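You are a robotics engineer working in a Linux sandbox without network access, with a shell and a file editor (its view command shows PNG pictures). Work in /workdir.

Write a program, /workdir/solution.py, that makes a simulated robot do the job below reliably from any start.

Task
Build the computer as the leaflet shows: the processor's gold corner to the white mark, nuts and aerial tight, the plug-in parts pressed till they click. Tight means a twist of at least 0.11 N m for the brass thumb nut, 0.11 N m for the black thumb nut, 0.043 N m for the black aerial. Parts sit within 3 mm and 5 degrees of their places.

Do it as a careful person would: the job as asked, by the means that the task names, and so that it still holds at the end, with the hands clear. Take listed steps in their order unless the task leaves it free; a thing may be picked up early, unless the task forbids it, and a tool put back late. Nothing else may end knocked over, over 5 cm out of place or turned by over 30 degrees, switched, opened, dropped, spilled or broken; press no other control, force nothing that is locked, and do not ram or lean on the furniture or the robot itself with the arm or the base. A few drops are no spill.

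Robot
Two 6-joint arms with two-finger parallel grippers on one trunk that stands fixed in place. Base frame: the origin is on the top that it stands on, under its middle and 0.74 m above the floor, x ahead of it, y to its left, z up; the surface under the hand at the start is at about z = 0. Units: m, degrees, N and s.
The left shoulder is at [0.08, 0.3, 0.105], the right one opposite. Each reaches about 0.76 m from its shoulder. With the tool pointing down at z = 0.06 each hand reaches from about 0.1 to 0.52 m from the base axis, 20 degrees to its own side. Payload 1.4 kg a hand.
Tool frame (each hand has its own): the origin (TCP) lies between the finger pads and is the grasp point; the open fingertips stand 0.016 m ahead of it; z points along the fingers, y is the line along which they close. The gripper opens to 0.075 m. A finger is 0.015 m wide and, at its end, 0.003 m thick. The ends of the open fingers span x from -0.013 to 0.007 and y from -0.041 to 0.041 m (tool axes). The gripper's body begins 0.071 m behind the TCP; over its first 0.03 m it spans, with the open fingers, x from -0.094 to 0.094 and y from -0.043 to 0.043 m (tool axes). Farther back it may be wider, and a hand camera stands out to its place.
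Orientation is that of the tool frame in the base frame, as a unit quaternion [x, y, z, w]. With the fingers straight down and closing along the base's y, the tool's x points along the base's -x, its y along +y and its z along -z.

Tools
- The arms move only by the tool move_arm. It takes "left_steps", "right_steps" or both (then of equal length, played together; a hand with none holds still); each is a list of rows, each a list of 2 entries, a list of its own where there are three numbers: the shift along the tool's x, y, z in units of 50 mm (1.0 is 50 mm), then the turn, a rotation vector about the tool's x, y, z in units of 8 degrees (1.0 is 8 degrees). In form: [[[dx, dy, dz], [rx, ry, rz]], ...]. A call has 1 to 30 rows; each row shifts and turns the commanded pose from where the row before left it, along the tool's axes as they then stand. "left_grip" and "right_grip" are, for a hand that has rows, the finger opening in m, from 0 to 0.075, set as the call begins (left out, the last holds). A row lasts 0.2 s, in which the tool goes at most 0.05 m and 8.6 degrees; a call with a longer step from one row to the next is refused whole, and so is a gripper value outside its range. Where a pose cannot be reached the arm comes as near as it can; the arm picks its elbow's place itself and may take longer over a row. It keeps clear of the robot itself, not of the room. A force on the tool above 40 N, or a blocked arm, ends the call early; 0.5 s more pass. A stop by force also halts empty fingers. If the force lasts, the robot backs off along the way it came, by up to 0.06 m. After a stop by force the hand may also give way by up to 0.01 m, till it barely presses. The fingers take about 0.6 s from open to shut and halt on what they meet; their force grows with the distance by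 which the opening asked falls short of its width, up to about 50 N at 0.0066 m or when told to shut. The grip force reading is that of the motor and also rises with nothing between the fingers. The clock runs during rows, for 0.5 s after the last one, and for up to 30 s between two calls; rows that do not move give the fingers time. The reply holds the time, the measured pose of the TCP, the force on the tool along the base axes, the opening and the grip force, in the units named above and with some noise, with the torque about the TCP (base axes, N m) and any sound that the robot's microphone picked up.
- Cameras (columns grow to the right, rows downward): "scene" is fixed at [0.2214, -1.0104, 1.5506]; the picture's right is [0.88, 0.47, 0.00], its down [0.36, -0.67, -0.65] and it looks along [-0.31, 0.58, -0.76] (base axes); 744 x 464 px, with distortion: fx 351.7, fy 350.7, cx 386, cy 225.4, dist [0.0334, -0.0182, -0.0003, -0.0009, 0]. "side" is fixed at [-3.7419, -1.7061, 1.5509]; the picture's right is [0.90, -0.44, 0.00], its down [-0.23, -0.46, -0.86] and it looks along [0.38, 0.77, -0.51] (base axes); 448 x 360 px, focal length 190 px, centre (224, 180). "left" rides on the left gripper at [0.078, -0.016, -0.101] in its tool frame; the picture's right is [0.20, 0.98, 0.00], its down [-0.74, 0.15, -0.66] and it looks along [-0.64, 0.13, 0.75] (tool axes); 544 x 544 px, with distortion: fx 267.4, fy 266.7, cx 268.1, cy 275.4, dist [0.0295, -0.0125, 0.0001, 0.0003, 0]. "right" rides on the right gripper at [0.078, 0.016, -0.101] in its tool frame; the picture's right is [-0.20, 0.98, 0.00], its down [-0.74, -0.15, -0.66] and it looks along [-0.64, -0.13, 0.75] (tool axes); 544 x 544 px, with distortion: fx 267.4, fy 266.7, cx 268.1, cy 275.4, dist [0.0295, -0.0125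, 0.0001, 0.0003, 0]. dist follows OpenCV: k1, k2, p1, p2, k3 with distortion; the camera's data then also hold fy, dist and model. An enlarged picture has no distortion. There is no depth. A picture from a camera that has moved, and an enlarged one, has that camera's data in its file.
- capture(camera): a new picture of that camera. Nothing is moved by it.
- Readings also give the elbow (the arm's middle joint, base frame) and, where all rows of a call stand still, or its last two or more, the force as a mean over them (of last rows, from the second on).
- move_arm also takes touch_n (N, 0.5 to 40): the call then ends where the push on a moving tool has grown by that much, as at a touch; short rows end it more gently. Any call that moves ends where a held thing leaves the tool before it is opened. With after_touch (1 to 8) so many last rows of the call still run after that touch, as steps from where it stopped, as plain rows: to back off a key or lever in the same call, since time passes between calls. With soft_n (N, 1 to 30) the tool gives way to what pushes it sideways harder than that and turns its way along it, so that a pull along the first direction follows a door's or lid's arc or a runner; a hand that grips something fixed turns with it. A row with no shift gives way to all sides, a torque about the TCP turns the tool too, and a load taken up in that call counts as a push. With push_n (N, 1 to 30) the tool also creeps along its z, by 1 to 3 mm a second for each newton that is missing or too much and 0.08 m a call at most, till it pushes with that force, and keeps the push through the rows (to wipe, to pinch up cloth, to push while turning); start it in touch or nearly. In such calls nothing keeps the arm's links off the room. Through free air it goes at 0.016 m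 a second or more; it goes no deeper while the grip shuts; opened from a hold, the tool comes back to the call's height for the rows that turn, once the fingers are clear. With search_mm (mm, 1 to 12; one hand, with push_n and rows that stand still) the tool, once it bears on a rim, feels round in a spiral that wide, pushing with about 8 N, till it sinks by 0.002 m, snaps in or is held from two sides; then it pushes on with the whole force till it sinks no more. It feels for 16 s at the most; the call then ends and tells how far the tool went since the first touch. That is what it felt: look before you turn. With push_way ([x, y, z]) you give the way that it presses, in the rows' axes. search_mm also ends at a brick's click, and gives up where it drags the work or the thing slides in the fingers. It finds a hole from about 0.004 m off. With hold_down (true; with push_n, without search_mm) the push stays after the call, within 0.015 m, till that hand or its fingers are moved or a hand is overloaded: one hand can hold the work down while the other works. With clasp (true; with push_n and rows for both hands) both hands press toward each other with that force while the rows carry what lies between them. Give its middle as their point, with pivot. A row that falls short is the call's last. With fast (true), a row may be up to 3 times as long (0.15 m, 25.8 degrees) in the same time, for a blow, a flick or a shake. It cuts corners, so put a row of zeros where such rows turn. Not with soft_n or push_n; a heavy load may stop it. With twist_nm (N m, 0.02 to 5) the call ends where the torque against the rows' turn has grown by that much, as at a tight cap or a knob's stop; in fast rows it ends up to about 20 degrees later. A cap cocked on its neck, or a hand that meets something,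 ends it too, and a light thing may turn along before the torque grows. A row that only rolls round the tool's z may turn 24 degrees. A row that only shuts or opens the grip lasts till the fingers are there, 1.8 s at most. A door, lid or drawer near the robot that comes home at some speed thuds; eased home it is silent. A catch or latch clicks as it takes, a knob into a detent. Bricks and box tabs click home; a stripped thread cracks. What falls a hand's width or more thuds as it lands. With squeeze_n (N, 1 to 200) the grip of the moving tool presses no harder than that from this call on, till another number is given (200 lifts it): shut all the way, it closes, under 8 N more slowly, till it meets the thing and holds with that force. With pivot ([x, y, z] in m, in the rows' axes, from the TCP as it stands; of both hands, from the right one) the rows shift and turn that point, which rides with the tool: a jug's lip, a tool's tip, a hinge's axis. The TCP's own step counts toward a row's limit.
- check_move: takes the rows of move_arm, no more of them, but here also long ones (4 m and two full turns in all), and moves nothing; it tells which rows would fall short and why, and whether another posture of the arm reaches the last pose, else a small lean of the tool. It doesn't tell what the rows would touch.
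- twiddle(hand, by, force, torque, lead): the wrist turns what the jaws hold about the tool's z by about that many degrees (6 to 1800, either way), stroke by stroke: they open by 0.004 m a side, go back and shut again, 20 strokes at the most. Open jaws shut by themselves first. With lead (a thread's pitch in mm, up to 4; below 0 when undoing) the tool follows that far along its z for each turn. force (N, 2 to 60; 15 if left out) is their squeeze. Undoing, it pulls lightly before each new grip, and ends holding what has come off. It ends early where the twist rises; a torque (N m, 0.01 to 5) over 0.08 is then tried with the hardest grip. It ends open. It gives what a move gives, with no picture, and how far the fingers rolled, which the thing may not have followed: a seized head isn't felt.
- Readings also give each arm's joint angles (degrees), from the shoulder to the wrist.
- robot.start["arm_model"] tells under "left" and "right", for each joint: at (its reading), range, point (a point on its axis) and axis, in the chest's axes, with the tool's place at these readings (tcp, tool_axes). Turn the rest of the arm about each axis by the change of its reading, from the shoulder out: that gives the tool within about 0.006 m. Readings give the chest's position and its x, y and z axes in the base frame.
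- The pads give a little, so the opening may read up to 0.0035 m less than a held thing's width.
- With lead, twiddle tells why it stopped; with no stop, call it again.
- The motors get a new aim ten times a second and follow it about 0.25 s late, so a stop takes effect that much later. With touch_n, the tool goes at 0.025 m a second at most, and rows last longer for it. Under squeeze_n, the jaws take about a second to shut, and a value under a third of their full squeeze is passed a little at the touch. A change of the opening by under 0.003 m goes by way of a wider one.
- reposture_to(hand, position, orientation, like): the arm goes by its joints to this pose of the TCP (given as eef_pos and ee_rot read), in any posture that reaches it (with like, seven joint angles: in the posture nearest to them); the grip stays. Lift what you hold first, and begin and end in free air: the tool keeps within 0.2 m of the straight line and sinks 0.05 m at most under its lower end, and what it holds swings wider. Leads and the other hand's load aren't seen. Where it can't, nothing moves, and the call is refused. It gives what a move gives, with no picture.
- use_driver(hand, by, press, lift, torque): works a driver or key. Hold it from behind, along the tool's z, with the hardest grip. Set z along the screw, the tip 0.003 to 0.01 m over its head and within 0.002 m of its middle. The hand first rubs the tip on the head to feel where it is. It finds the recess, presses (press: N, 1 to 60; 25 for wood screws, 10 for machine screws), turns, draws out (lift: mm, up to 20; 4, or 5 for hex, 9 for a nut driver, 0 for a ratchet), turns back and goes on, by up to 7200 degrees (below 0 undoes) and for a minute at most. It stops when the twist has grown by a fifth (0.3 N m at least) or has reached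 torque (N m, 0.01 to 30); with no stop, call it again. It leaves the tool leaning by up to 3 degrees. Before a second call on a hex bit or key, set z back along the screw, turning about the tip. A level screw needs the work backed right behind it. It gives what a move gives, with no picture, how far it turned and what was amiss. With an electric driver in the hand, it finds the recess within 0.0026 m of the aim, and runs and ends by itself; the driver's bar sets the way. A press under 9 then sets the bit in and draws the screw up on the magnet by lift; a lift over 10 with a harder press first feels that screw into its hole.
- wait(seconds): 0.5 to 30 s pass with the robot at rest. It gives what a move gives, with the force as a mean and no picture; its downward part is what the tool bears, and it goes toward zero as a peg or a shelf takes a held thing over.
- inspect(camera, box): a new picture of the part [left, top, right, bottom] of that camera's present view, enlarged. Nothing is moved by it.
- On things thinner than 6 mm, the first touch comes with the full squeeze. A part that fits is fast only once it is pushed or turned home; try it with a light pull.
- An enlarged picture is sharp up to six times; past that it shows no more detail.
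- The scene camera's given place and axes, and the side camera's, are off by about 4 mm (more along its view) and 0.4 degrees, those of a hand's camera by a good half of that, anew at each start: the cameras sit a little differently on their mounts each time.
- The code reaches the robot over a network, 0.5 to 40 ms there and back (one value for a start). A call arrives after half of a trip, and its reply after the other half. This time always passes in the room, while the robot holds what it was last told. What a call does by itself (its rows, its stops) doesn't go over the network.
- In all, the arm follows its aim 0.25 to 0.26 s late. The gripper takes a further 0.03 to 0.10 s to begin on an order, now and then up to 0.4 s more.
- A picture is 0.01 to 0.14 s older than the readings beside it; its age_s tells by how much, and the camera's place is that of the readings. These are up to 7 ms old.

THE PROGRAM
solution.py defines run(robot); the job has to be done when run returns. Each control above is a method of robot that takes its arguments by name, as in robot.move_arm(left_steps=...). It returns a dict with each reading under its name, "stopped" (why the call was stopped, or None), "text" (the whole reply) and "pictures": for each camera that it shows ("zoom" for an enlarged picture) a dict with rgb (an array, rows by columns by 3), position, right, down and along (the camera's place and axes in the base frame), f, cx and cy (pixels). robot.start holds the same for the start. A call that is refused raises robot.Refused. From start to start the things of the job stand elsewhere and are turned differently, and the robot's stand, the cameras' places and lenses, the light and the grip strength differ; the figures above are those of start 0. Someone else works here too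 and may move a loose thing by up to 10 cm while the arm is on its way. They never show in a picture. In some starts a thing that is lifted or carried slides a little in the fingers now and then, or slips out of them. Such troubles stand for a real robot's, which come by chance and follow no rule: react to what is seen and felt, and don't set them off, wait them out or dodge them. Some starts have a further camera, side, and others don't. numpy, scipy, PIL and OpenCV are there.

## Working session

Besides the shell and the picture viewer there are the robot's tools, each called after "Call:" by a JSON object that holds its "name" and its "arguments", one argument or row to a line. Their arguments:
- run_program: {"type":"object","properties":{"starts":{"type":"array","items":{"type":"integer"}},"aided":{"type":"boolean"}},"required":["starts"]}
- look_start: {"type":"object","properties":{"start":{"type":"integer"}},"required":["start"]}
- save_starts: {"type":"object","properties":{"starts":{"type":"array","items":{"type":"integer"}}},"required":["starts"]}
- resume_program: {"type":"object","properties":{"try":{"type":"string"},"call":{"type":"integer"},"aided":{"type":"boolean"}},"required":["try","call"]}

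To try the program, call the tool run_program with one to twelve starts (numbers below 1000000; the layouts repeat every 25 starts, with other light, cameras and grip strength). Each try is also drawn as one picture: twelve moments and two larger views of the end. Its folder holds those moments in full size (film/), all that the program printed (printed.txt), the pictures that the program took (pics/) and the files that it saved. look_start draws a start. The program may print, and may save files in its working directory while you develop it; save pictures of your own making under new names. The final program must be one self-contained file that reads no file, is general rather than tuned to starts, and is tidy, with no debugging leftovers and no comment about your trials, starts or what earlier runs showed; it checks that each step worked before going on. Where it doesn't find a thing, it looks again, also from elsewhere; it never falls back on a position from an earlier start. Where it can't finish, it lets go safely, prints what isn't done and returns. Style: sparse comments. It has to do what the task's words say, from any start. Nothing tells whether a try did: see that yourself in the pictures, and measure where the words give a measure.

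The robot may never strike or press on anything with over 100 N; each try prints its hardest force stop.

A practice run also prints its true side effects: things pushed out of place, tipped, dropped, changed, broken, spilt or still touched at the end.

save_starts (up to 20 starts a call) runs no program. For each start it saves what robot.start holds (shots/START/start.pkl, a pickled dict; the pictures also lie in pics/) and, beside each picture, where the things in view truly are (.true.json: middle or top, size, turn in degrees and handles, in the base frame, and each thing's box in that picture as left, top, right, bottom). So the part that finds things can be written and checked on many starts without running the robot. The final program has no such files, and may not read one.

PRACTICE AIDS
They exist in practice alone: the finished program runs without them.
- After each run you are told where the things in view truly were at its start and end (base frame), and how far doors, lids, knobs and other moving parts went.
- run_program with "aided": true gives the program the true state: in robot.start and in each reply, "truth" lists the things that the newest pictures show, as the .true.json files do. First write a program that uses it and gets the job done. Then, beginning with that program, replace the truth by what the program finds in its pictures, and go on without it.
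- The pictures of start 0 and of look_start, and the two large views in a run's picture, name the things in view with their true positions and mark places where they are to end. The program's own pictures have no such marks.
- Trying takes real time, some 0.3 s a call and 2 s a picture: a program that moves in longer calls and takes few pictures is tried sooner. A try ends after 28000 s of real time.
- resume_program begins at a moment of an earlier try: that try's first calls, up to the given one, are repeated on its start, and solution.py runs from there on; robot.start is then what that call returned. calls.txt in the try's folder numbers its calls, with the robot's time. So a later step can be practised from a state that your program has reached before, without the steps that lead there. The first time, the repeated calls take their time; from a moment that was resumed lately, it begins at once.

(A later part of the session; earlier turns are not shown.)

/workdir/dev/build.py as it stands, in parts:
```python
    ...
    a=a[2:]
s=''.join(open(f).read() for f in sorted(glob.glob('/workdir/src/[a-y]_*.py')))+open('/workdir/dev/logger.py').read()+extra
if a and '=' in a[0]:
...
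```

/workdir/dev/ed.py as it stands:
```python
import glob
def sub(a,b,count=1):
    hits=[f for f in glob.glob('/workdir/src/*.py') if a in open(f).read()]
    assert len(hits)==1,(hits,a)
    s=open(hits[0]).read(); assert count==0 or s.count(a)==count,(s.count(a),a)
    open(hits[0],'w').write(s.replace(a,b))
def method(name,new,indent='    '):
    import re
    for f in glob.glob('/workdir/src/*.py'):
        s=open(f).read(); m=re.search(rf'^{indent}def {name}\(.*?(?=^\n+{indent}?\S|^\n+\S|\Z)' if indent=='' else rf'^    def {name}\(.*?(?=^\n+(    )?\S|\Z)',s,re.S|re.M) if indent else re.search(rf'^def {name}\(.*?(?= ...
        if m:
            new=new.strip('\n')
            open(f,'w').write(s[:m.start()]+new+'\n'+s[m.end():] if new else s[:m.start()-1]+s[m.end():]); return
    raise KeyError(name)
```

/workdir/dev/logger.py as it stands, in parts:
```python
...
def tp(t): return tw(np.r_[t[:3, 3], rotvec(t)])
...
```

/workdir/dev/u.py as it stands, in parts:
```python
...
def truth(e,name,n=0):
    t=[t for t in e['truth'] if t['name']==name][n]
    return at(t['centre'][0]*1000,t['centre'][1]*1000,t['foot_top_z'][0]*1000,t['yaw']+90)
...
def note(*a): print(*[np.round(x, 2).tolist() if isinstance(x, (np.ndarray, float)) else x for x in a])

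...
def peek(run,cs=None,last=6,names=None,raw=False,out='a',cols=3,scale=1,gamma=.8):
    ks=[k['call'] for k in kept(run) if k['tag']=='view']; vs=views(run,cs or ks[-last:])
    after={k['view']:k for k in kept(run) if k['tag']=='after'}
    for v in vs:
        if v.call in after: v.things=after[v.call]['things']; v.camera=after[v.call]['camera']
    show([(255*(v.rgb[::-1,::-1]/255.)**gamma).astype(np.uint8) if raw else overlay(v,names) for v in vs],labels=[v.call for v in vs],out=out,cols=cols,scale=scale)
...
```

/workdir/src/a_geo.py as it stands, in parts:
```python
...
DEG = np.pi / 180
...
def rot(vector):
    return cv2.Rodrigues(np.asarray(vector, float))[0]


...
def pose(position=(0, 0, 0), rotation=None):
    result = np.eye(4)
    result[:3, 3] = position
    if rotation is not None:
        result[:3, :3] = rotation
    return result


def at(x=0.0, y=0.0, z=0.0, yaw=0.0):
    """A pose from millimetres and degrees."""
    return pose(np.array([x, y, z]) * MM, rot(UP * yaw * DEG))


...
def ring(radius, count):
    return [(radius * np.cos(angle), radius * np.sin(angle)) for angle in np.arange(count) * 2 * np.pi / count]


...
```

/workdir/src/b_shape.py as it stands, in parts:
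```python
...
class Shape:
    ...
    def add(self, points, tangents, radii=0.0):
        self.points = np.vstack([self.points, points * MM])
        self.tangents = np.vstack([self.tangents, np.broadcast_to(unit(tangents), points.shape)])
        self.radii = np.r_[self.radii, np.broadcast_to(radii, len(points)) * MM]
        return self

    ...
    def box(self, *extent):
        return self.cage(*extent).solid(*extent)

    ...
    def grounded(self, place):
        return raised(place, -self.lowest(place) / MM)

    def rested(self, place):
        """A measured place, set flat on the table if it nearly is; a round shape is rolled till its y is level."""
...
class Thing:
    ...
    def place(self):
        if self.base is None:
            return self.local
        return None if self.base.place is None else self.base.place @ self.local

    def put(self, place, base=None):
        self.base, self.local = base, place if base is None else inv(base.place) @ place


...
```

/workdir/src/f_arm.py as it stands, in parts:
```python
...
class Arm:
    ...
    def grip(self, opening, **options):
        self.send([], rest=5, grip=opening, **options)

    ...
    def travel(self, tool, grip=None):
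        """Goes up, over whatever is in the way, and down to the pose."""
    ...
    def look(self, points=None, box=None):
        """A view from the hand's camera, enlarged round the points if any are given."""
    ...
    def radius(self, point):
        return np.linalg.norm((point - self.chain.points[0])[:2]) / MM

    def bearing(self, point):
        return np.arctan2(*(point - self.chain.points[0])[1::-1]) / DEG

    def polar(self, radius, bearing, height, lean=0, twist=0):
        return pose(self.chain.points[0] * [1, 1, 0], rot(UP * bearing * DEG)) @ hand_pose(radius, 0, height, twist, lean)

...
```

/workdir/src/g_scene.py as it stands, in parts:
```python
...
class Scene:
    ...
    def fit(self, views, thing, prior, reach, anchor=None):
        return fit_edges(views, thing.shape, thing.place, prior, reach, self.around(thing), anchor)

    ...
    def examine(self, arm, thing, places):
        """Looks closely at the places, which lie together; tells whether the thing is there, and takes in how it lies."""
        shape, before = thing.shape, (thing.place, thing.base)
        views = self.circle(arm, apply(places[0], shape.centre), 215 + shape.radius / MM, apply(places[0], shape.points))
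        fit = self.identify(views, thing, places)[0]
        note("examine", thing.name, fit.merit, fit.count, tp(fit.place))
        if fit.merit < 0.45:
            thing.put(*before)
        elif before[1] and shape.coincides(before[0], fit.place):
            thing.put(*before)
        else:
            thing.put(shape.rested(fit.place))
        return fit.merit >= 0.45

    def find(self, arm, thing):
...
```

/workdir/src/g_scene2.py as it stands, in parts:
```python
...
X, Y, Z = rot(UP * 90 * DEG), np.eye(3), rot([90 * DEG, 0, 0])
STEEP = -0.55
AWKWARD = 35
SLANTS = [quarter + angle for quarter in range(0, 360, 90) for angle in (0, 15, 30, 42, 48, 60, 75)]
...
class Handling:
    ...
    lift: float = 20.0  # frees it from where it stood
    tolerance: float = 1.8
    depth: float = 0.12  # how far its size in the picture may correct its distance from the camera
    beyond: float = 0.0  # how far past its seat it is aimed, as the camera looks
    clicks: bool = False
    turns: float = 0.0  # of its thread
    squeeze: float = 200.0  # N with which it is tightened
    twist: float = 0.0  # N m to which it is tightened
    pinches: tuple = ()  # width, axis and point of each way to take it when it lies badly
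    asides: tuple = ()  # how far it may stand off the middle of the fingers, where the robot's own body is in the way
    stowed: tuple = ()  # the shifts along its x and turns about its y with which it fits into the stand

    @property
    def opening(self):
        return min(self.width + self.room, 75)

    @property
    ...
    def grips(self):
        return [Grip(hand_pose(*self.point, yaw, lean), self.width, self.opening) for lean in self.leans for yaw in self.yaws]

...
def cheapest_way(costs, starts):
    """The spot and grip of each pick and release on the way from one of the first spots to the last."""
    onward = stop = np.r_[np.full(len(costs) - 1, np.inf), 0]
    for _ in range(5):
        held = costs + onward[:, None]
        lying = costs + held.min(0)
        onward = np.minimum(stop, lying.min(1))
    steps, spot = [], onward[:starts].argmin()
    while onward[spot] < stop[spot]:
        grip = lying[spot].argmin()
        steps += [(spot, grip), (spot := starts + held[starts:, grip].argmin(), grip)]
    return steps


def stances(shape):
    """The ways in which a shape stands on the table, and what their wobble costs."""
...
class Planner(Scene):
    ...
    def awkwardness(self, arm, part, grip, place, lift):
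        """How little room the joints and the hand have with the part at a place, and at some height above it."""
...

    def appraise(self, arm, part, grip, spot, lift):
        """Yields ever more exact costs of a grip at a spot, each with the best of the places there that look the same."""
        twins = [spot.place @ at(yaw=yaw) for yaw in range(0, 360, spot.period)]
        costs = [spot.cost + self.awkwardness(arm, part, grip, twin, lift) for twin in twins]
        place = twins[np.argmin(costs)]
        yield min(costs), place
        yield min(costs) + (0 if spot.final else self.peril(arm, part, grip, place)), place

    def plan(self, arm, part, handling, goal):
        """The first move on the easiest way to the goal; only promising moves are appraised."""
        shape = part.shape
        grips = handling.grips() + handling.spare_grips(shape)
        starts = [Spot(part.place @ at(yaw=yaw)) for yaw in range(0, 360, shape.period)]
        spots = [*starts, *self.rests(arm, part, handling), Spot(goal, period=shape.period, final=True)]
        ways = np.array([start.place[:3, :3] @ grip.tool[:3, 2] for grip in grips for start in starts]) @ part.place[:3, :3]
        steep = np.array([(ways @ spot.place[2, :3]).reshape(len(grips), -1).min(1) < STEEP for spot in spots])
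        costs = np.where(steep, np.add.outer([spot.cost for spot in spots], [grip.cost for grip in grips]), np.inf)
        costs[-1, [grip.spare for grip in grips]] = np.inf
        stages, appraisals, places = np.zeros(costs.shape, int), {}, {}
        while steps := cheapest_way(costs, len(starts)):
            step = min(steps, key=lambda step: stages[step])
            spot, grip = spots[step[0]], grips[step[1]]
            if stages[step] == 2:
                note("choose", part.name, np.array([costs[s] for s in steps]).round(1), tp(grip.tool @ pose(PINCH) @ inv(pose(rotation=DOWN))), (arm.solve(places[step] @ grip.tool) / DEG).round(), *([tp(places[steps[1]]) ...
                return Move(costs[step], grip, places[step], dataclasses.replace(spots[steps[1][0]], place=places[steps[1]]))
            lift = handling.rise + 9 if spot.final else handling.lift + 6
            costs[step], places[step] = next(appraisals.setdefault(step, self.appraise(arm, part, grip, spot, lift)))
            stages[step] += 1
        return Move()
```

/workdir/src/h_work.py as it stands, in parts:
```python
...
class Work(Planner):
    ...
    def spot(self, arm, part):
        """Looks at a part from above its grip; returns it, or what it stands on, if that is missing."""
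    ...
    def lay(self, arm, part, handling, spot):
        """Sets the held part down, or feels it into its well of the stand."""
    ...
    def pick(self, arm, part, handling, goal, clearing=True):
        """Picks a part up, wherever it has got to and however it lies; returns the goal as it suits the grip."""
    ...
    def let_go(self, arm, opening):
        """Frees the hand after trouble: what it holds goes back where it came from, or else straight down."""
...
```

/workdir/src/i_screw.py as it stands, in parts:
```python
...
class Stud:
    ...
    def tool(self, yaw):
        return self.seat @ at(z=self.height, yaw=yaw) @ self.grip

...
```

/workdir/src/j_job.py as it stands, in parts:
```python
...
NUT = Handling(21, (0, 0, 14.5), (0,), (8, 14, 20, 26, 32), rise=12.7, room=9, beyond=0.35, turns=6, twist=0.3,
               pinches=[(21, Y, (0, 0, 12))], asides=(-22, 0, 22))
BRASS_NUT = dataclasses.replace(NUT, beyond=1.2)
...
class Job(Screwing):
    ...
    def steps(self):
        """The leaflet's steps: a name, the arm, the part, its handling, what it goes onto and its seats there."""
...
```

```bash
cd /workdir; python - <<'E'
import sys; sys.path.insert(0,'/workdir/dev')
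from ed import *
sub('''    """The spot and grip of each pick and release on the way from one of the first spots to the last."""
    onward = stop = np.r_[np.full(len(costs) - 1, np.inf), 0]
    for _ in range(5):
        held = costs + onward[:, None]
        lying = costs + held.min(0)
''','''    """The picks and releases, each with its spot and grip, on the way from one of the first spots to the last."""
    onward = stop = np.r_[np.full(len(costs[PICK]) - 1, np.inf), 0]
    for _ in range(5):
        held = costs[RELEASE] + onward[:, None]
        lying = costs[PICK] + held.min(0)
''')
sub('''steps += [(spot, grip), (spot := starts + held[starts:, grip].argmin(), grip)]''','''steps += [(PICK, spot, grip), (RELEASE, spot := held[:, grip].argmin(), grip)]''')
sub('''STEEP = -0.55
''','''PICK, RELEASE = 0, 1
STEEP = -0.55
''')
sub('''    pinches: tuple = ()  # width''','''    rocking: float = 0.0  # the tilt from which it rights itself when it is set down
    pinches: tuple = ()  # width''')
sub('''    def appraise(self, arm, part, grip, spot, lift):''','''    def appraise(self, arm, part, grip, spot, lift, tilt):''')
sub('''        costs = [spot.cost + self.awkwardness(arm, part, grip, twin, lift) for twin in twins]
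''','''        costs = [spot.cost + self.awkwardness(arm, part, grip, twin, lift) for twin in twins]
        if tilt and min(costs) == np.inf:
            turns = [pose(rotation=rot(grip.tool[:3, 1] * angle * DEG)) for angle in (-tilt, tilt)]
            twins = [part.shape.grounded(twin @ turn) for twin in twins for turn in turns]
            costs = [spot.cost + 5 + self.awkwardness(arm, part, grip, twin, lift) for twin in twins]
''')
sub('''        costs = np.where(steep, np.add.outer([spot.cost for spot in spots], [grip.cost for grip in grips]), np.inf)
        costs[-1, [grip.spare for grip in grips]] = np.inf
''','''        costs = np.where([steep] * 2, np.add.outer([spot.cost for spot in spots], [grip.cost for grip in grips]), np.inf)
        costs[RELEASE, :len(starts)] = costs[:, -1, [grip.spare for grip in grips]] = np.inf
''')
sub('''            spot, grip = spots[step[0]], grips[step[1]]
''','''            spot, grip = spots[step[1]], grips[step[2]]
''')
sub('''dataclasses.replace(spots[steps[1][0]], place''','''dataclasses.replace(spots[steps[1][1]], place''')
sub('''            costs[step], places[step] = next(appraisals.setdefault(step, self.appraise(arm, part, grip, spot, lift)))''','''            tilt = handling.rocking * (step[0] == RELEASE and not spot.final)
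            costs[step], places[step] = next(appraisals.setdefault(step, self.appraise(arm, part, grip, spot, lift, tilt)))''')
sub('''               pinches=[(21, Y, (0, 0, 12))], asides''','''               rocking=15, pinches=[(21, Y, (0, 0, 12))], asides''')
E
grep -n "corners" src/b_shape.py | head -4; sed -n '/def corners/,/^$/p' src/b_shape.py
cd dev; python t_crowd.py o 32 > ../tmp/o.txt & cd /workdir/dev; python t_crowd.py z 32 > ../tmp/z.txt; wait; paste ../tmp/o.txt <(cut -d']' -f2 ../tmp/z.txt)
```

```text
32:    def loop(self, corners):
33:        for a, b in zip(corners, corners[1:] + corners[:1]):
98:    def corners(self):
103:        return apply(place, self.corners)[:, 2].min()
    def corners(self):
        boxes = self.boxes + [np.array([[x - radius, y - radius, z0], [x + radius, y + radius, z1]]) for x, y, radius, z0, z1 in self.rods]
        return np.array([corner for box in boxes for corner in itertools.product(*box.T)])

0 0 [ 281. -387.] 238 1 w21 6 s	 238 1 w21 6 s
1 1 [ 282. -396.] 242 8 w21 8 s	 242 8 w21 10 s
2 2 [ 127. -209.] 113 NONE 1 s	 113 NONE 4 s
3 3 [ 321. -294.] 261 15 w21 8 s	 261 15 w15 9 s
4 0 [ 271. -410.] 238 4 w21 3 s	 238 4 w21 2 s
5 1 [ 266. -365.] 216 NONE 1 s	 216 2 w15 7 s
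6 2 [ 133. -179.] 141 3 w21 5 s	 141 3 w21 9 s
7 3 [ 305. -212.] 261 5 w21 7 s	 261 4 w15 30 s
8 0 [ 275. -364.] 224 NONE 1 s	 224 2 w15 8 s
9 1 [ 264. -374.] 218 2 w21 2 s	 218 2 w21 3 s
10 2 [ 196. -228.] 154 NONE 1 s	 154 3 w15 28 s
11 3 [ 331. -388.] 285 9 w21 5 s	 285 3 w15 28 s
12 0 [ 281. -362.] 230 2 w21 8 s	 230 2 w21 10 s
13 1 [ 240. -383.] 198 NONE 1 s	 198 3 w15 29 s
14 2 [ 121. -271.] 67 NONE 2 s	 67 NONE 6 s
15 3 [ 328. -333.] 270 15 w21 7 s	 270 15 w21 11 s
16 0 [ 247. -397.] 211 NONE 2 s	 211 8 w15 40 s
17 1 [ 297. -382.] 251 NONE 1 s	 251 3 w15 29 s
18 2 [ 194. -283.] 135 NONE 1 s	 135 NONE 5 s
19 3 [ 323. -245.] 268 5 w21 4 s	 268 5 w21 11 s
20 0 [ 258. -387.] 216 5 w21 2 s	 216 5 w21 3 s
21 1 [ 288. -366.] 238 30 w21 5 s	 238 30 w21 10 s
22 2 [ 138. -285.] 79 NONE 1 s	 79 NONE 4 s
23 3 [ 323. -227.] 273 4 w21 5 s	 273 4 w21 10 s
24 0 [ 293. -371.] 244 2 w21 2 s	 244 2 w21 3 s
25 1 [ 288. -397.] 248 NONE 1 s	 248 1 w15 37 sTraceback (most recent call last):
  File "/workdir/dev/t_crowd.py", line 22, in <module>
    t=time.time(); m=job.plan(arm,part,h,job.frame.place@at(77,-22,11.1))
                     ~~~~~~~~^^^^^^^^^^^^^^^^^^^^^^^^^^^^^^^^^^^^^^^^^^^^
  File "/workdir/src/g_scene2.py", line 220, in plan
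    costs[step], places[step] = next(appraisals.setdefault(step, self.appraise(arm, part, grip, spot, lift, tilt)))
                                ~~~~^^^^^^^^^^^^^^^^^^^^^^^^^^^^^^^^^^^^^^^^^^^^^^^^^^^^^^^^^^^^^^^^^^^^^^^^^^^^^^^
  File "/workdir/src/g_scene2.py", line 199, in appraise
    yield min(costs) + (0 if spot.final else self.peril(arm, part, grip, place)), place
                                             ~~~~~~~~~~^^^^^^^^^^^^^^^^^^^^^^^^
  File "/workdir/src/g_scene2.py", line 181, in peril
    arm.park()
    ~~~~~~~~^^
  File "/workdir/src/f_arm.py", line 284, in park
    self.travel(self.polar(200, 40 * self.outward, 200, 12))
    ~~~~~~~~~~~^^^^^^^^^^^^^^^^^^^^^^^^^^^^^^^^^^^^^^^^^^^^^
  File "/workdir/src/f_arm.py", line 178, in travel
    self.send([joints + self.trim for joints in stations], pace, rest, opening)
    ~~~~~~~~~^^^^^^^^^^^^^^^^^^^^^^^^^^^^^^^^^^^^^^^^^^^^^^^^^^^^^^^^^^^^^^^^^^
  File "/workdir/src/f_arm.py", line 99, in send
    reply = self.robot.move_arm(**rows, **options)
            ^^^^^^^^^^^^^^^^^^^
AttributeError: 'FakeRobot' object has no attribute 'move_arm'
Traceback (most recent call last):
  File "/workdir/dev/t_crowd.py", line 22, in <module>
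    t=time.time(); m=job.plan(arm,part,h,job.frame.place@at(77,-22,11.1))
                     ~~~~~~~~^^^^^^^^^^^^^^^^^^^^^^^^^^^^^^^^^^^^^^^^^^^^
  File "/workdir/src/g_scene2.py", line 220, in plan
    costs[step], places[step] = next(appraisals.setdefault(step, self.appraise(arm, part, grip, spot, lift, tilt)))
                                ~~~~^^^^^^^^^^^^^^^^^^^^^^^^^^^^^^^^^^^^^^^^^^^^^^^^^^^^^^^^^^^^^^^^^^^^^^^^^^^^^^^
  File "/workdir/src/g_scene2.py", line 199, in appraise
    yield min(costs) + (0 if spot.final else self.peril(arm, part, grip, place)), place
                                             ~~~~~~~~~~^^^^^^^^^^^^^^^^^^^^^^^^
  File "/workdir/src/g_scene2.py", line 181, in peril
    arm.park()
    ~~~~~~~~^^
  File "/workdir/src/f_arm.py", line 284, in park
    self.travel(self.polar(200, 40 * self.outward, 200, 12))
    ~~~~~~~~~~~^^^^^^^^^^^^^^^^^^^^^^^^^^^^^^^^^^^^^^^^^^^^^
  File "/workdir/src/f_arm.py", line 178, in travel
    self.send([joints + self.trim for joints in stations], pace, rest, opening)
    ~~~~~~~~~^^^^^^^^^^^^^^^^^^^^^^^^^^^^^^^^^^^^^^^^^^^^^^^^^^^^^^^^^^^^^^^^^^
  File "/workdir/src/f_arm.py", line 99, in send
    reply = self.robot.move_arm(**rows, **options)
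            ^^^^^^^^^^^^^^^^^^^
AttributeError: 'FakeRobot' object has no attribute 'move_arm'
```

```bash
cd /workdir; sed -n '/^def ring/,/^$/p' src/*.py; python - <<'E'
import sys; sys.path.insert(0,'/workdir/dev')
from ed import *
sub('''        boxes = self.boxes + [np.array([[x - radius, y - radius, z0], [x + radius, y + radius, z1]]) for x, y, radius, z0, z1 in self.rods]
        return np.array([corner for box in boxes for corner in itertools.product(*box.T)])
''','''        rims = [(x + dx, y + dy, z) for x, y, radius, *ends in self.rods for dx, dy in ring(radius, 12) for z in ends]
        return np.array([corner for box in self.boxes for corner in itertools.product(*box.T)] + rims)
''')
sub('''rocking=15, pinches=[(21, Y, (0, 0, 12))]''','''rocking=15, pinches=[(21, Y, (0, 0, 12)), (15, Z, (0, 0, 7.5))]''')
E
cat > dev/x_tumble.py <<'E'


def x_tumble(job):
    if 'perform' in job.__dict__: return
    rng = np.random.default_rng(int(abs(job.left.robot.start['pictures']['scene']['position'][0]) * 1e4))
    done = set()
    def perform2(arm, part, handling, base, seat, *a):
        if part in done: return
        done.add(part)
        h, goal = dataclasses.replace(handling, leans=(8,)), job.frame.place @ at(77, -22, 11.1)
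        try:
            job.pick(arm, part, h, goal); home = job.origin
            p = home.place[:3, 3]
            arm.travel(arm.polar(max(arm.radius(p), 170) + rng.uniform(0, 15), arm.bearing(p) + rng.uniform(-5, 15), rng.uniform(60, 110), rng.uniform(20, 50)))
            note('DROP', part.name, tp(part.place))
            part.base = part.local = None
            arm.grip(40, squeeze_n=200)
        except Trouble as t:
            print('SETUP', t); job.let_go(arm, h.opening); return
        for k in range(4):
            try:
                job.pick(arm, part, h, goal)
                arm.look(); truth(job, part, 'HELD')
                job.lay(arm, part, h, job.origin)
                print('OK', part.name, _TIME[0]); return
            except Trouble as t:
                note('RETRY', str(t)); print('RETRY', t); job.let_go(arm, h.opening)
        print('FAILED')
    job.perform = perform2
E
python - <<'E'
import sys; sys.path.insert(0,'/workdir/dev')
from ed import *
sub('''            thing.put(shape.rested(fit.place))
''','''            thing.put(shape.rested(fit.place))
            truth(self, thing)
''')
E
python dev/build.py --x dev/x_tumble.py x_tumble nut; ./py <<'E'
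for n,s in SHAPES.items():
    if n in('robot','frame','parts stand'): continue
    print(n,len(stances(s)),sorted({round(float(x.cost),1) for x in stances(s)}))
E
```

```text
def ring(radius, count):
    return [(radius * np.cos(angle), radius * np.sin(angle)) for angle in np.arange(count) * 2 * np.pi / count]

main board 24 [0.2, 3.4]
processor 72 [0.1, 4.7]
heat sink 24 [0.4, 0.5, 1.0]
fan 18 [0.1, 1.9]
power supply 72 [0.4, 0.6, 1.1]
brass nut 14 [0.4, 0.6, 1.1]
black nut 14 [0.4, 0.6, 1.1]
memory stick 18 [0.1, 2.4]
disk 72 [0.1, 3.6, 5.2]
network card 36 [0.1, 0.4, 3.2]
boot stick 36 [0.2, 1.1, 3.3, 5.7]
aerial 13 [1.0, 3.3]
```

Call:
{"name": "run_program", "arguments": {
  "starts": [207,101,104,109],
  "aided": true
}}

```text
start 207: the program ran to its end; ended at 1082 s after 803 calls; force stops 0; side effects: none; picture: runs/039_start207/film.png
truly, at the start (base frame, m): main board middle [0.397, 0.277, 0.05], turned -88.0 degrees; processor middle [0.429, 0.43, 0.018], turned 9.0 degrees; heat sink middle [0.187, 0.233, 0.02], turned 30.0 degrees; power supply middle [0.232, -0.231, 0.023], turned 6.0 degrees; memory stick middle [0.398, -0.232, 0.025], turned -73.0 degrees; disk drive middle [0.492, -0.311, 0.058], turned -73.0 degrees; black thumb nut middle [0.279, -0.398, 0.008], turned -110.0 degrees; memory stick middle [0.409, -0.266, 0.025], turned -73.0 degrees; disk drive middle [0.452, -0.324, 0.058], turned -73.0 degrees; network card middle [0.406, -0.337, 0.039], turned -73.0 degrees; orange boot stick middle [0.36, -0.325, 0.034], turned -73.0 degrees; black aerial middle [0.375, -0.373, 0.058], turned -73.0 degrees; parts stand middle [0.418, -0.295, 0.013], turned -73.0 degrees; pink block middle [0.429, 0.43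, 0.008], turned -81.0 degrees; leaflet middle [0.613, 0.07, 0.133], turned -88.0 degrees; computer frame middle [0.35, 0.0, 0.016], turned -90.0 degrees
truly, at the end (base frame, m): main board middle [0.397, 0.277, 0.05], turned -88.0 degrees; heat sink middle [0.187, 0.233, 0.02], turned 30.0 degrees; power supply middle [0.232, -0.231, 0.023], turned 6.0 degrees; black thumb nut middle [0.182, -0.405, 0.008], turned 43.0 degrees; memory stick middle [0.399, -0.231, 0.025], turned -73.0 degrees; disk drive middle [0.492, -0.311, 0.058], turned -73.0 degrees; brass thumb nut middle [0.148, -0.538, 0.008], turned 164.0 degrees; black thumb nut middle [0.255, -0.463, 0.008], turned 58.0 degrees; memory stick middle [0.409, -0.266, 0.025], turned -73.0 degrees; disk drive middle [0.452, -0.324, 0.058], turned -73.0 degrees; network card middle [0.407, -0.337, 0.039], turned -73.0 degrees; orange boot stick middle [0.361, -0.325, 0.034], turned -73.0 degrees; black aerial middle [0.375, -0.373, 0.058], turned -73.0 degrees; board rest middle [0.397, 0.277, 0.011], turned -88.0 degrees; parts stand middle [0.418, -0.295, 0.013], turned -73.0 degrees
OK brass nut 231.8
OK brass nut 439.5
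OK black nut 791.0
OK black nut 1077.1
The computer is built.

start 101: the program ran to its end; ended at 1119 s after 817 calls; force stops 0; side effects: none; picture: runs/039_start101/film.png
truly, at the start (base frame, m): main board middle [0.415, 0.258, 0.05], turned -88.0 degrees; processor middle [0.356, 0.468, 0.018], turned 26.0 degrees; power supply middle [0.16, -0.19, 0.023], turned -22.0 degrees; memory stick middle [0.417, -0.219, 0.025], turned -85.0 degrees; disk drive middle [0.491, -0.317, 0.058], turned -85.0 degrees; black thumb nut middle [0.289, -0.416, 0.008], turned -112.0 degrees; memory stick middle [0.42, -0.255, 0.025], turned -85.0 degrees; disk drive middle [0.45, -0.32, 0.058], turned -85.0 degrees; cooling fan middle [0.231, 0.251, 0.008], turned -92.0 degrees; network card middle [0.402, -0.324, 0.039], turned -85.0 degrees; orange boot stick middle [0.36, -0.302, 0.034], turned -85.0 degrees; black aerial middle [0.364, -0.352, 0.058], turned -85.0 degrees; board rest middle [0.415, 0.258, 0.011], turned -88.0 degrees; parts stand middle [0.422, -0.285, 0.013], turned -85.0 degrees; pink block middle [0.356, 0.468, 0.008], turned -64.0 degrees; computer frame middle [0.35, 0.0, 0.016], turned -90.0 degrees
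truly, at the end (base frame, m): main board middle [0.415, 0.258, 0.05], turned -88.0 degrees; power supply middle [0.16, -0.19, 0.023], turned -22.0 degrees; brass thumb nut middle [0.138, -0.51, 0.008], turned -154.0 degrees; black thumb nut middle [0.21, -0.355, 0.008], turned 46.0 degrees; memory stick middle [0.417, -0.219, 0.025], turned -85.0 degrees; disk drive middle [0.491, -0.317, 0.058], turned -85.0 degrees; brass thumb nut middle [0.22, -0.493, 0.008], turned 32.0 degrees; black thumb nut middle [0.277, -0.423, 0.008], turned 112.0 degrees; memory stick middle [0.42, -0.255, 0.025], turned -85.0 degrees; disk drive middle [0.45, -0.32, 0.058], turned -85.0 degrees; cooling fan middle [0.231, 0.251, 0.008], turned -92.0 degrees; network card middle [0.402, -0.324, 0.039], turned -85.0 degrees; orange boot stick middle [0.36, -0.302, 0.034], turned -85.0 degrees; black aerial middle [0.364, -0.352, 0.058], turned -85.0 degrees; parts stand middle [0.422, -0.285, 0.013], turned -85.0 degrees; board rest middle [0.415, 0.258, 0.011], turned -88.0 degrees
OK brass nut 268.8
OK brass nut 493.5
OK black nut 836.4
OK black nut 1115.5
The computer is built.

start 104: the program ran to its end; ended at 932 s after 702 calls; force stops 0; side effects: none; picture: runs/039_start104/film.png
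truly, at the start (base frame, m): main board middle [0.393, 0.271, 0.05], turned -90.0 degrees; processor middle [0.36, 0.431, 0.018], turned 35.0 degrees; heat sink middle [0.197, 0.247, 0.02], turned 28.0 degrees; power supply middle [0.159, -0.134, 0.023], turned -29.0 degrees; black thumb nut middle [0.291, -0.352, 0.008], turned -86.0 degrees; memory stick middle [0.422, -0.216, 0.025], turned -93.0 degrees; disk drive middle [0.483, -0.323, 0.058], turned -93.0 degrees; black thumb nut middle [0.387, -0.445, 0.008], turned -111.0 degrees; memory stick middle [0.42, -0.252, 0.025], turned -93.0 degrees; disk drive middle [0.441, -0.321, 0.058], turned -93.0 degrees; network card middle [0.393, -0.317, 0.039], turned -93.0 degrees; orange boot stick middle [0.354, -0.29, 0.034], turned -93.0 degrees; black aerial middle [0.352, -0.34, 0.058], turned -93.0 degrees; board rest middle [0.393, 0.271, 0.011], turned -90.0 degrees; parts stand middle [0.419, -0.282, 0.013], turned -93.0 degrees; pink block middle [0.36, 0.431, 0.008], turned -55.0 degrees
truly, at the end (base frame, m): main board middle [0.393, 0.271, 0.05], turned -90.0 degrees; power supply middle [0.159, -0.134, 0.023], turned -29.0 degrees; brass thumb nut middle [0.202, -0.471, 0.008], turned -103.0 degrees; black thumb nut middle [0.2, -0.381, 0.008], turned 172.0 degrees; memory stick middle [0.422, -0.216, 0.025], turned -93.0 degrees; disk drive middle [0.483, -0.323, 0.058], turned -93.0 degrees; brass thumb nut middle [0.219, -0.27, 0.008], turned 169.0 degrees; black thumb nut middle [0.144, -0.537, 0.008], turned 27.0 degrees; memory stick middle [0.42, -0.252, 0.025], turned -93.0 degrees; disk drive middle [0.441, -0.321, 0.058], turned -93.0 degrees; network card middle [0.393, -0.317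, 0.039], turned -93.0 degrees; orange boot stick middle [0.354, -0.29, 0.034], turned -93.0 degrees; black aerial middle [0.352, -0.34, 0.058], turned -93.0 degrees; board rest middle [0.393, 0.271, 0.011], turned -90.0 degrees; parts stand middle [0.419, -0.282, 0.013], turned -93.0 degrees
OK brass nut 222.9
OK brass nut 408.3
OK black nut 624.1
OK black nut 926.6
The computer is built.

start 109: the program ran to its end; ended at 928 s after 624 calls; force stops 0; side effects: none; picture: runs/039_start109/film.png
truly, at the start (base frame, m): main board middle [0.401, 0.262, 0.05], turned -81.0 degrees; processor middle [0.246, 0.452, 0.018], turned -31.0 degrees; heat sink middle [0.212, 0.245, 0.02], turned -33.0 degrees; power supply middle [0.165, -0.131, 0.023], turned 4.0 degrees; memory stick middle [0.428, -0.226, 0.025], turned -95.0 degrees; disk drive middle [0.485, -0.335, 0.058], turned -95.0 degrees; brass thumb nut middle [0.357, -0.419, 0.008], turned -57.0 degrees; memory stick middle [0.425, -0.262, 0.025], turned -95.0 degrees; disk drive middle [0.443, -0.331, 0.058], turned -95.0 degrees; cooling fan middle [0.245, 0.36, 0.008], turned -83.0 degrees; network card middle [0.396, -0.326, 0.039], turned -95.0 degrees; orange boot stick middle [0.358, -0.298, 0.034], turned -95.0 degrees; black aerial middle [0.353, -0.348, 0.058], turned -95.0 degrees; parts stand middle [0.422, -0.291, 0.013], turned -95.0 degrees; pink block middle [0.246, 0.452, 0.008], turned -121.0 degrees; computer frame middle [0.35, 0.0, 0.016], turned -90.0 degrees
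truly, at the end (base frame, m): main board middle [0.401, 0.262, 0.05], turned -81.0 degrees; processor middle [0.246, 0.452, 0.018], turned -31.0 degrees; heat sink middle [0.212, 0.245, 0.02], turned -33.0 degrees; power supply middle [0.165, -0.131, 0.023], turned 4.0 degrees; black thumb nut middle [0.211, -0.354, 0.008], turned 9.0 degrees; memory stick middle [0.428, -0.226, 0.025], turned -95.0 degrees; disk drive middle [0.485, -0.335, 0.058], turned -95.0 degrees; brass thumb nut middle [0.135, -0.509, 0.008], turned 42.0 degrees; black thumb nut middle [0.25, -0.463, 0.008], turned -12.0 degrees; memory stick middle [0.425, -0.262, 0.025], turned -95.0 degrees; disk drive middle [0.443, -0.331, 0.058], turned -95.0 degrees; cooling fan middle [0.245, 0.36, 0.008], turned -83.0 degrees; network card middle [0.396, -0.326, 0.039], turned -95.0 degrees; orange boot stick middle [0.358, -0.298, 0.034], turned -95.0 degrees; black aerial middle [0.353, -0.348, 0.058], turned -95.0 degrees; pink block middle [0.246, 0.452, 0.008], turned -121.0 degrees
RETRY something is in the way at the brass nut
OK brass nut 300.8
SETUP there is no way to grip the brass nut
OK black nut 700.6
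OK black nut 923.1
The computer is built.
```

```bash
cd /workdir; for r in 039_start207 039_start109; do echo == $r; grep "DROP\|choose\|examine\|TRUE\|RETRY\|ROOM\|=====\|found b" runs/$r/log.txt | cut -c1-170; done
```

```text
== 039_start207
[72] found brass nut 0.99 (131.68 -353.32 0.51 -0.02 -0.02 0)
[72] found brass nut 0.99 (164.4 -244.13 -0.26 0.08 -0.14 0)
[72] found black nut 0.85 (191.99 -347.1 -0.13 -0.01 0.04 0)
[72] found black nut 0.79 (278.26 -398.91 -0.68 -0.02 -0.02 0)
[72] ===== brass nut A 82.0
[97] choose brass nut (5.7 1.1) (0 0 14.5 0 -8 0) (14 -33 150 64 96 92) 25 11
[114] DROP brass nut (222.1 -184.22 85.72 7.25 -23.03 34.89)
[140] examine brass nut 0.72 661 (197.25 -95.35 -6.23 -0.33 -0.8 -120.81)
[140] TRUE  (196 -96 8) yaw 24.0 tilt 180 (0 15) 
[142] choose brass nut (0.4 1.1) (0 0 14.5 0 -8 0) (53 1 127 47 87 4) 25 2
[154] TRUE HELD (195 -96 29) yaw 30.0 tilt 180 (21 36) 
[171] ===== brass nut B 231.8
[177] choose brass nut (3.1 7.3 6.4 1.1) (0 0 14.5 0 38 0) (-50 18 129 73 83 12) (170.2 -490.62 0 0 0 -165) 747 4
[209] choose brass nut (0.4 1.1) (0 0 14.5 0 -8 0) (-59 -2 130 47 89 5) 25 2
[223] DROP brass nut (165.13 -510.48 72.15 -20.78 -33.23 -61.25)
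[249] examine brass nut 0.71 687 (69.37 -504.46 5.11 -42.33 57.98 141.35)
[249] TRUE  (69 -501 9) yaw 38.0 tilt 53 (-6 25) 
[269] choose brass nut (0.5 7.2 6.4 1.1) (0 -22 14.5 0 38 0) (-91 -14 140 43 83 -21) (145.7 -535.02 0 0 0 50) 105 10
[310] examine brass nut 0.86 661 (144.4 -535.88 0.65 -0.09 0.29 -130)
[310] TRUE  (147 -538 8) yaw 164.0 tilt 0 (0 15) 
[312] choose brass nut (0.4 1.1) (0 0 14.5 0 -8 0) (-68 4 123 47 89 -1) 25 2
[324] TRUE HELD (147 -537 27) yaw 164.0 tilt 0 (20 35) 
[340] ===== far black nut 439.5
[342] choose black nut (0.4 1.1) (0 0 14.5 0 -8 0) (-26 3 126 47 91 22) 25 2
[356] DROP black nut (292.48 -418.81 88.29 -9.73 -40.01 -26.47)
[381] examine black nut 0.27 638 (275.91 -287.94 -5.37 17.14 -13.24 17.76)
[405] examine black nut 0.21 906 (505.85 -634.83 12.34 13.59 75.41 -143.33)
[417] examine black nut 0.2 908 (539.39 -632.46 14.55 15.16 71.86 -141.28)
[441] examine black nut 0.66 900 (266.31 -296.47 10.63 -101.37 -65.41 -118.76)
[441] TRUE  (273 -292 10) yaw 130.0 tilt 90 (-4 23) 
[451] choose black nut (0.8 6.9 8.5 12.3 6.4 1.1) (0 0 7.5 69.28 69.28 69.28) (-7 2 128 53 88 46) (254.28 -467.84 10.6 -54.34 -77.6 -54.34) 2528 6
[492] examine black nut 0.75 793 (255.73 -466.92 12.27 -84.63 59.01 83.39)
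[492] TRUE  (255 -461 10) yaw -160.0 tilt 90 (-4 23) 
[498] choose black nut (2 12.3 6.4 1.1) (0 0 12 -73.21 0 164.44) (-26 -19 152 16 116 39) (251.71 -460.79 1.55 -4.58 14.53 34.8) 240 4
[546] examine black nut 0.75 661 (251.99 -461.36 1.12 -0.11 0.28 -54.32)
[546] TRUE  (254 -462 8) yaw 57.0 tilt 0 (0 15) 
[548] choose black nut (0.4 1.1) (0 0 14.5 0 -8 0) (-40 5 123 47 88 1) 25 2
[560] TRUE HELD (254 -462 26) yaw 58.0 tilt 1 (18 34) 
[576] ===== near black nut 791.0
[578] choose black nut (1.1 1.1) (0 0 14.5 0 -8 0) (-14 -24 146 63 81 -100) 25 2
[593] DROP black nut (251.34 -335.94 75.05 -1.88 -20.59 -10.52)
[619] examine black nut 0.52 941 (331.13 -293.13 24.32 21.46 177.43 -0.35)
[619] TRUE  (332 -293 16) yaw 88.0 tilt 180 (8 23) 
[637] choose black nut (3.7 13 8.9 12.6 6.8 1.1) (-8.35 0 4.48 -164.44 0 73.21) (-23 -2 137 37 41 -72) (147.7 -438.67 14.12 -142.8 0 109.58) 559 9
[681] examine black nut 0.26 871 (133.9 -438.52 10.75 -0.96 83.21 0.57)
[705] examine black nut 0.71 834 (152.7 -438.67 11.48 -3.27 -89.99 1.06)
[705] TRUE  (147 -441 10) yaw 89.0 tilt 90 (-4 23) 
[721] choose black nut (5.3 12.6 6.8 1.1) (0 0 12 -73.21 0 164.44) (-87 -26 152 51 48 -80) (182.76 -402.94 1.55 -8.51 13.35 64.61) 273 7
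[769] examine black nut 0.73 660 (181.15 -403.24 0.52 0.58 0.66 154.85)
[769] TRUE  (183 -405 8) yaw 42.0 tilt 0 (0 15) 
[771] choose black nut (0.6 1.1) (0 0 14.5 0 -8 0) (-33 -19 143 60 81 -96) 25 2
[801] ===== tightening the far black nut 1077.1
[803] ===== end 1081.9
== 039_start109
[72] found brass nut 0.99 (134.33 -337.13 0.04 0.03 -0.02 0)
[72] found brass nut 0.86 (356.33 -417.79 0.76 0 -0.04 0)
[72] found black nut 0.83 (228.36 -379.42 -0.43 0 0 0)
[72] found black nut 0.79 (240.1 -318.09 -0.51 0 -0.01 0)
[72] ===== brass nut A 82.2
[74] choose brass nut (0.5 1.2) (0 0 14.5 0 -8 0) (-22 18 107 50 93 23) 25 2
[88] DROP brass nut (365.68 -433.62 65.79 -2.72 -11.69 -23.72)
[114] examine brass nut 0.66 681 (520.72 -502.3 -4.19 1.64 -0.54 -113.88)
[114] TRUE  (520 -503 8) yaw 161.0 tilt 180 (0 15) 
[120] choose brass nut (10.8 6.5 6.4 1.2) (0 0 12 -23.49 0 178.46) (-33 53 56 70 76 103) (135.34 -506.83 0 0 0 5) 1035 4
[126] RETRY something is in the way at the brass nut
[135] choose brass nut (11 6.9 6.4 1.2) (0 0 12 46.59 0 173.87) (-24 39 81 34 86 -8) (135.34 -506.83 0 0 0 50) 1035 4
[171] choose brass nut (0.4 1.2) (0 0 14.5 0 -8 0) (-68 -4 131 47 91 2) 25 2
[184] TRUE HELD (135 -508 29) yaw 41.0 tilt 180 (21 36) 
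[201] ===== brass nut B 300.8
[218] choose brass nut (3.5 7.5 6.6 1.2) (0 22 14.5 0 32 0) (-49 7 137 67 77 23) (220.79 -491.61 0 0 0 -125) 748 8
[247] examine brass nut 0.19 485 (108.26 -277.66 15.7 -53.62 -142.26 85.01)
[272] examine brass nut 0.18 696 (362.48 -311.23 39.46 42.7 32.69 84.83)
[284] examine brass nut 0.15 854 (363.04 -312.89 61.9 135.25 -65.68 -66.33)
[308] examine brass nut 0.77 332 (104.41 -284.86 0.35 1.51 -0.09 125.8)
[308] TRUE  (105 -284 8) yaw -65.0 tilt 0 (0 15) 
[316] ===== far black nut 535.0
[318] choose black nut (0.4 1.2) (0 0 14.5 0 -8 0) (-28 -11 138 50 96 47) 25 2
[333] DROP black nut (259.95 -337.64 125.71 -3.55 -38.09 -10.44)
[359] examine black nut 0.7 834 (219.79 -314.84 10.83 85.33 -33.5 -25.65)
[359] TRUE  (217 -322 10) yaw 142.0 tilt 90 (-4 23) 
[365] choose black nut (5.1 12.2 6.4 1.2) (0 0 12 -73.21 0 164.44) (-39 -23 151 56 49 -91) (251.61 -460.79 1.55 -8.51 13.35 64.61) 273 4
[414] examine black nut 0.73 661 (249.45 -462.19 0.66 0.64 -0.47 154.76)
[414] TRUE  (250 -464 8) yaw -3.0 tilt 0 (0 15) 
[416] choose black nut (0.4 1.2) (0 0 14.5 0 -8 0) (-39 4 124 47 90 -5) 25 2
[428] TRUE HELD (251 -463 29) yaw -12.0 tilt 1 (21 37) 
[444] ===== near black nut 700.6
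[446] choose black nut (0.4 1.2) (0 0 14.5 0 -8 0) (0 -12 139 52 83 -60) 25 2
[461] DROP black nut (263.32 -329.05 135.15 -2.81 -41.38 -7.61)
[487] examine black nut 0.57 992 (229.3 -324.12 16.49 -29.03 176.56 -0.67)
[487] TRUE  (230 -325 8) yaw -30.0 tilt 180 (0 15) 
[497] choose black nut (1.6 12.9 8.7 12.2 6.7 1.2) (6.8 0 4.44 0 138 0) (-37 -13 145 59 49 -102) (223.85 -293.61 14.12 54.32 -94.09 41.68) 451 6
[537] examine black nut 0.71 832 (223.87 -291.61 11.25 -31.1 -110.44 108.43)
[537] TRUE  (221 -298 10) yaw -32.0 tilt 90 (-4 23) 
[543] choose black nut (2.5 12.2 6.7 1.2) (0 0 12 -73.21 0 164.44) (-30 -24 152 54 49 -88) (210.45 -354.82 1.55 14.39 10.07 -109.28) 240 4
[590] examine black nut 0.73 661 (209.8 -353.93 0.71 -0.24 -0.4 -110.1)
[590] TRUE  (211 -355 8) yaw 3.0 tilt 0 (0 15) 
[592] choose black nut (0.7 1.2) (0 0 14.5 0 -8 0) (-12 -20 144 59 82 -91) 25 2
[605] TRUE HELD (210 -355 28) yaw 9.0 tilt 0 (20 35) 
[622] ===== tightening the far black nut 923.1
[624] ===== end 928.3
```

```bash
cd /workdir; for r in 039_start101 039_start104; do echo == $r; grep "examine\|TRUE\|RETRY\|ROOM" runs/$r/log.txt | cut -c1-100; done; for r in runs/03[5-7]_*; do awk -v r=$r '/=====/{s=$0;t=0} /RETRY/{t=1} / find /{if(!t){print r, s; t=1}}' $r/log.txt; done; ./py <<'E'
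peek('039_start109',[299,302,305,308],cols=4,scale=.6,names=['brass nut'])
E
```

```text
== 039_start101
[113] examine brass nut 0.74 748 (319.74 -223.12 6.48 -34.89 54.32 110.18)
[113] TRUE  (319 -216 9) yaw -52.0 tilt 53 (-6 25) 
[162] examine brass nut 0.84 661 (136.68 -507.37 -0.18 0.6 -0.81 170)
[162] TRUE  (138 -510 8) yaw -154.0 tilt 0 (0 15) 
[176] TRUE HELD (138 -508 28) yaw -154.0 tilt 1 (20 35) 
[238] examine brass nut 0.64 823 (249.2 -357.62 11.56 -42.44 -84.7 56.72)
[238] TRUE  (243 -359 10) yaw 100.0 tilt 90 (-4 23) 
[291] examine brass nut 0.7 873 (226.14 -485.43 11.63 103.88 37.25 -104.88)
[291] TRUE  (222 -492 10) yaw 130.0 tilt 90 (-4 23) 
[345] examine brass nut 0.85 661 (218.51 -492.91 0.09 0.04 -0.01 -35.45)
[345] TRUE  (219 -494 8) yaw 32.0 tilt 0 (0 15) 
[359] TRUE HELD (220 -493 28) yaw 31.0 tilt 1 (21 36) 
[420] examine black nut 0.3 648 (394.3 -393.75 5.03 -3.73 -41.63 -22.08)
[446] examine black nut 0.58 994 (389.3 -392.53 17.08 160.56 78.1 1.07)
[446] TRUE  (390 -393 8) yaw -143.0 tilt 180 (0 15) 
[500] examine black nut 0.43 902 (274.23 -416.92 10.14 87.83 -1.64 -0.94)
[524] examine black nut 0.76 833 (273.86 -436.4 11.95 -74.16 -63.29 -64.28)
[524] TRUE  (275 -430 10) yaw -1.0 tilt 90 (-4 23) 
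[579] examine black nut 0.75 659 (275.78 -423.94 0.44 -0.36 -0.15 -90.42)
[579] TRUE  (277 -424 8) yaw 112.0 tilt 0 (0 15) 
[593] TRUE HELD (278 -423 29) yaw 112.0 tilt 0 (21 37) 
[653] examine black nut 0.59 993 (209.87 -342.47 15.68 168.5 60.93 1.08)
[653] TRUE  (211 -343 8) yaw -93.0 tilt 180 (0 15) 
[705] examine black nut 0.27 869 (182.8 -412.63 14.22 -64.98 84.51 51.71)
[729] examine black nut 0.76 833 (182.95 -414.48 11.43 -91.53 -4.05 -27.11)
[729] TRUE  (186 -409 10) yaw 165.0 tilt 90 (-4 23) 
[784] examine black nut 0.74 660 (209.45 -353.25 0.2 -0.74 -0.33 -109.88)
[784] TRUE  (210 -354 8) yaw 48.0 tilt 0 (0 15) 
[798] TRUE HELD (210 -356 28) yaw 47.0 tilt 0 (20 36) 
== 039_start104
[118] examine brass nut 0.74 661 (220.61 -271.07 -6.53 -0.2 0.28 60.13)
[118] TRUE  (220 -270 8) yaw 168.0 tilt 180 (0 15) 
[133] TRUE HELD (219 -270 27) yaw 169.0 tilt 180 (19 34) 
[219] examine brass nut 0.8 703 (324.3 -315.11 5.6 63.32 44.37 -153.88)
[219] TRUE  (319 -319 9) yaw 115.0 tilt 53 (-6 25) 
[268] examine brass nut 0.83 661 (200.46 -469.81 -0.18 0.07 -0.03 25)
[268] TRUE  (201 -470 8) yaw -103.0 tilt 0 (0 15) 
[282] TRUE HELD (201 -470 26) yaw -103.0 tilt 0 (18 33) 
[343] examine black nut 0.75 753 (419.95 -400.25 12.72 -118.57 0.87 114.21)
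[343] TRUE  (412 -399 10) yaw -102.0 tilt 90 (-4 23) 
[396] examine black nut 0.76 834 (204.48 -375.35 10.25 110.53 29.3 -110.65)
[396] TRUE  (198 -379 10) yaw -61.0 tilt 90 (-4 23) 
[451] examine black nut 0.79 661 (143.24 -536.47 1.04 0.19 1.06 94.76)
[451] TRUE  (143 -537 8) yaw 27.0 tilt 0 (0 15) 
[465] TRUE HELD (144 -537 28) yaw 27.0 tilt 1 (20 36) 
[523] examine black nut 0.34 612 (386.9 -313.36 61.83 -35.76 64.4 -52.29)
[535] examine black nut 0.3 777 (301.64 -120.65 32.92 30.75 67.94 42.37)
[559] examine black nut 0.67 905 (171.47 -346.47 10.04 50.39 -81.22 61.63)
[559] TRUE  (170 -353 10) yaw -19.0 tilt 90 (-4 23) 
[614] examine black nut 0.76 834 (205.33 -375.44 9.91 111.14 29.77 -109.81)
[614] TRUE  (199 -379 10) yaw -61.0 tilt 90 (-4 23) 
[668] examine black nut 0.72 661 (199.12 -380.52 -0.32 -0.8 -0.42 -120.27)
[668] TRUE  (200 -381 8) yaw 172.0 tilt 0 (0 15) 
[683] TRUE HELD (199 -381 27) yaw 172.0 tilt 0 (19 34) 
runs/035_start100 [681] ===== heat sink 751.2
runs/036_start117 [554] ===== near black nut 850.0
runs/037_start129 [376] ===== heat sink 584.7
runs/037_start133 [401] ===== heat sink 617.2
```

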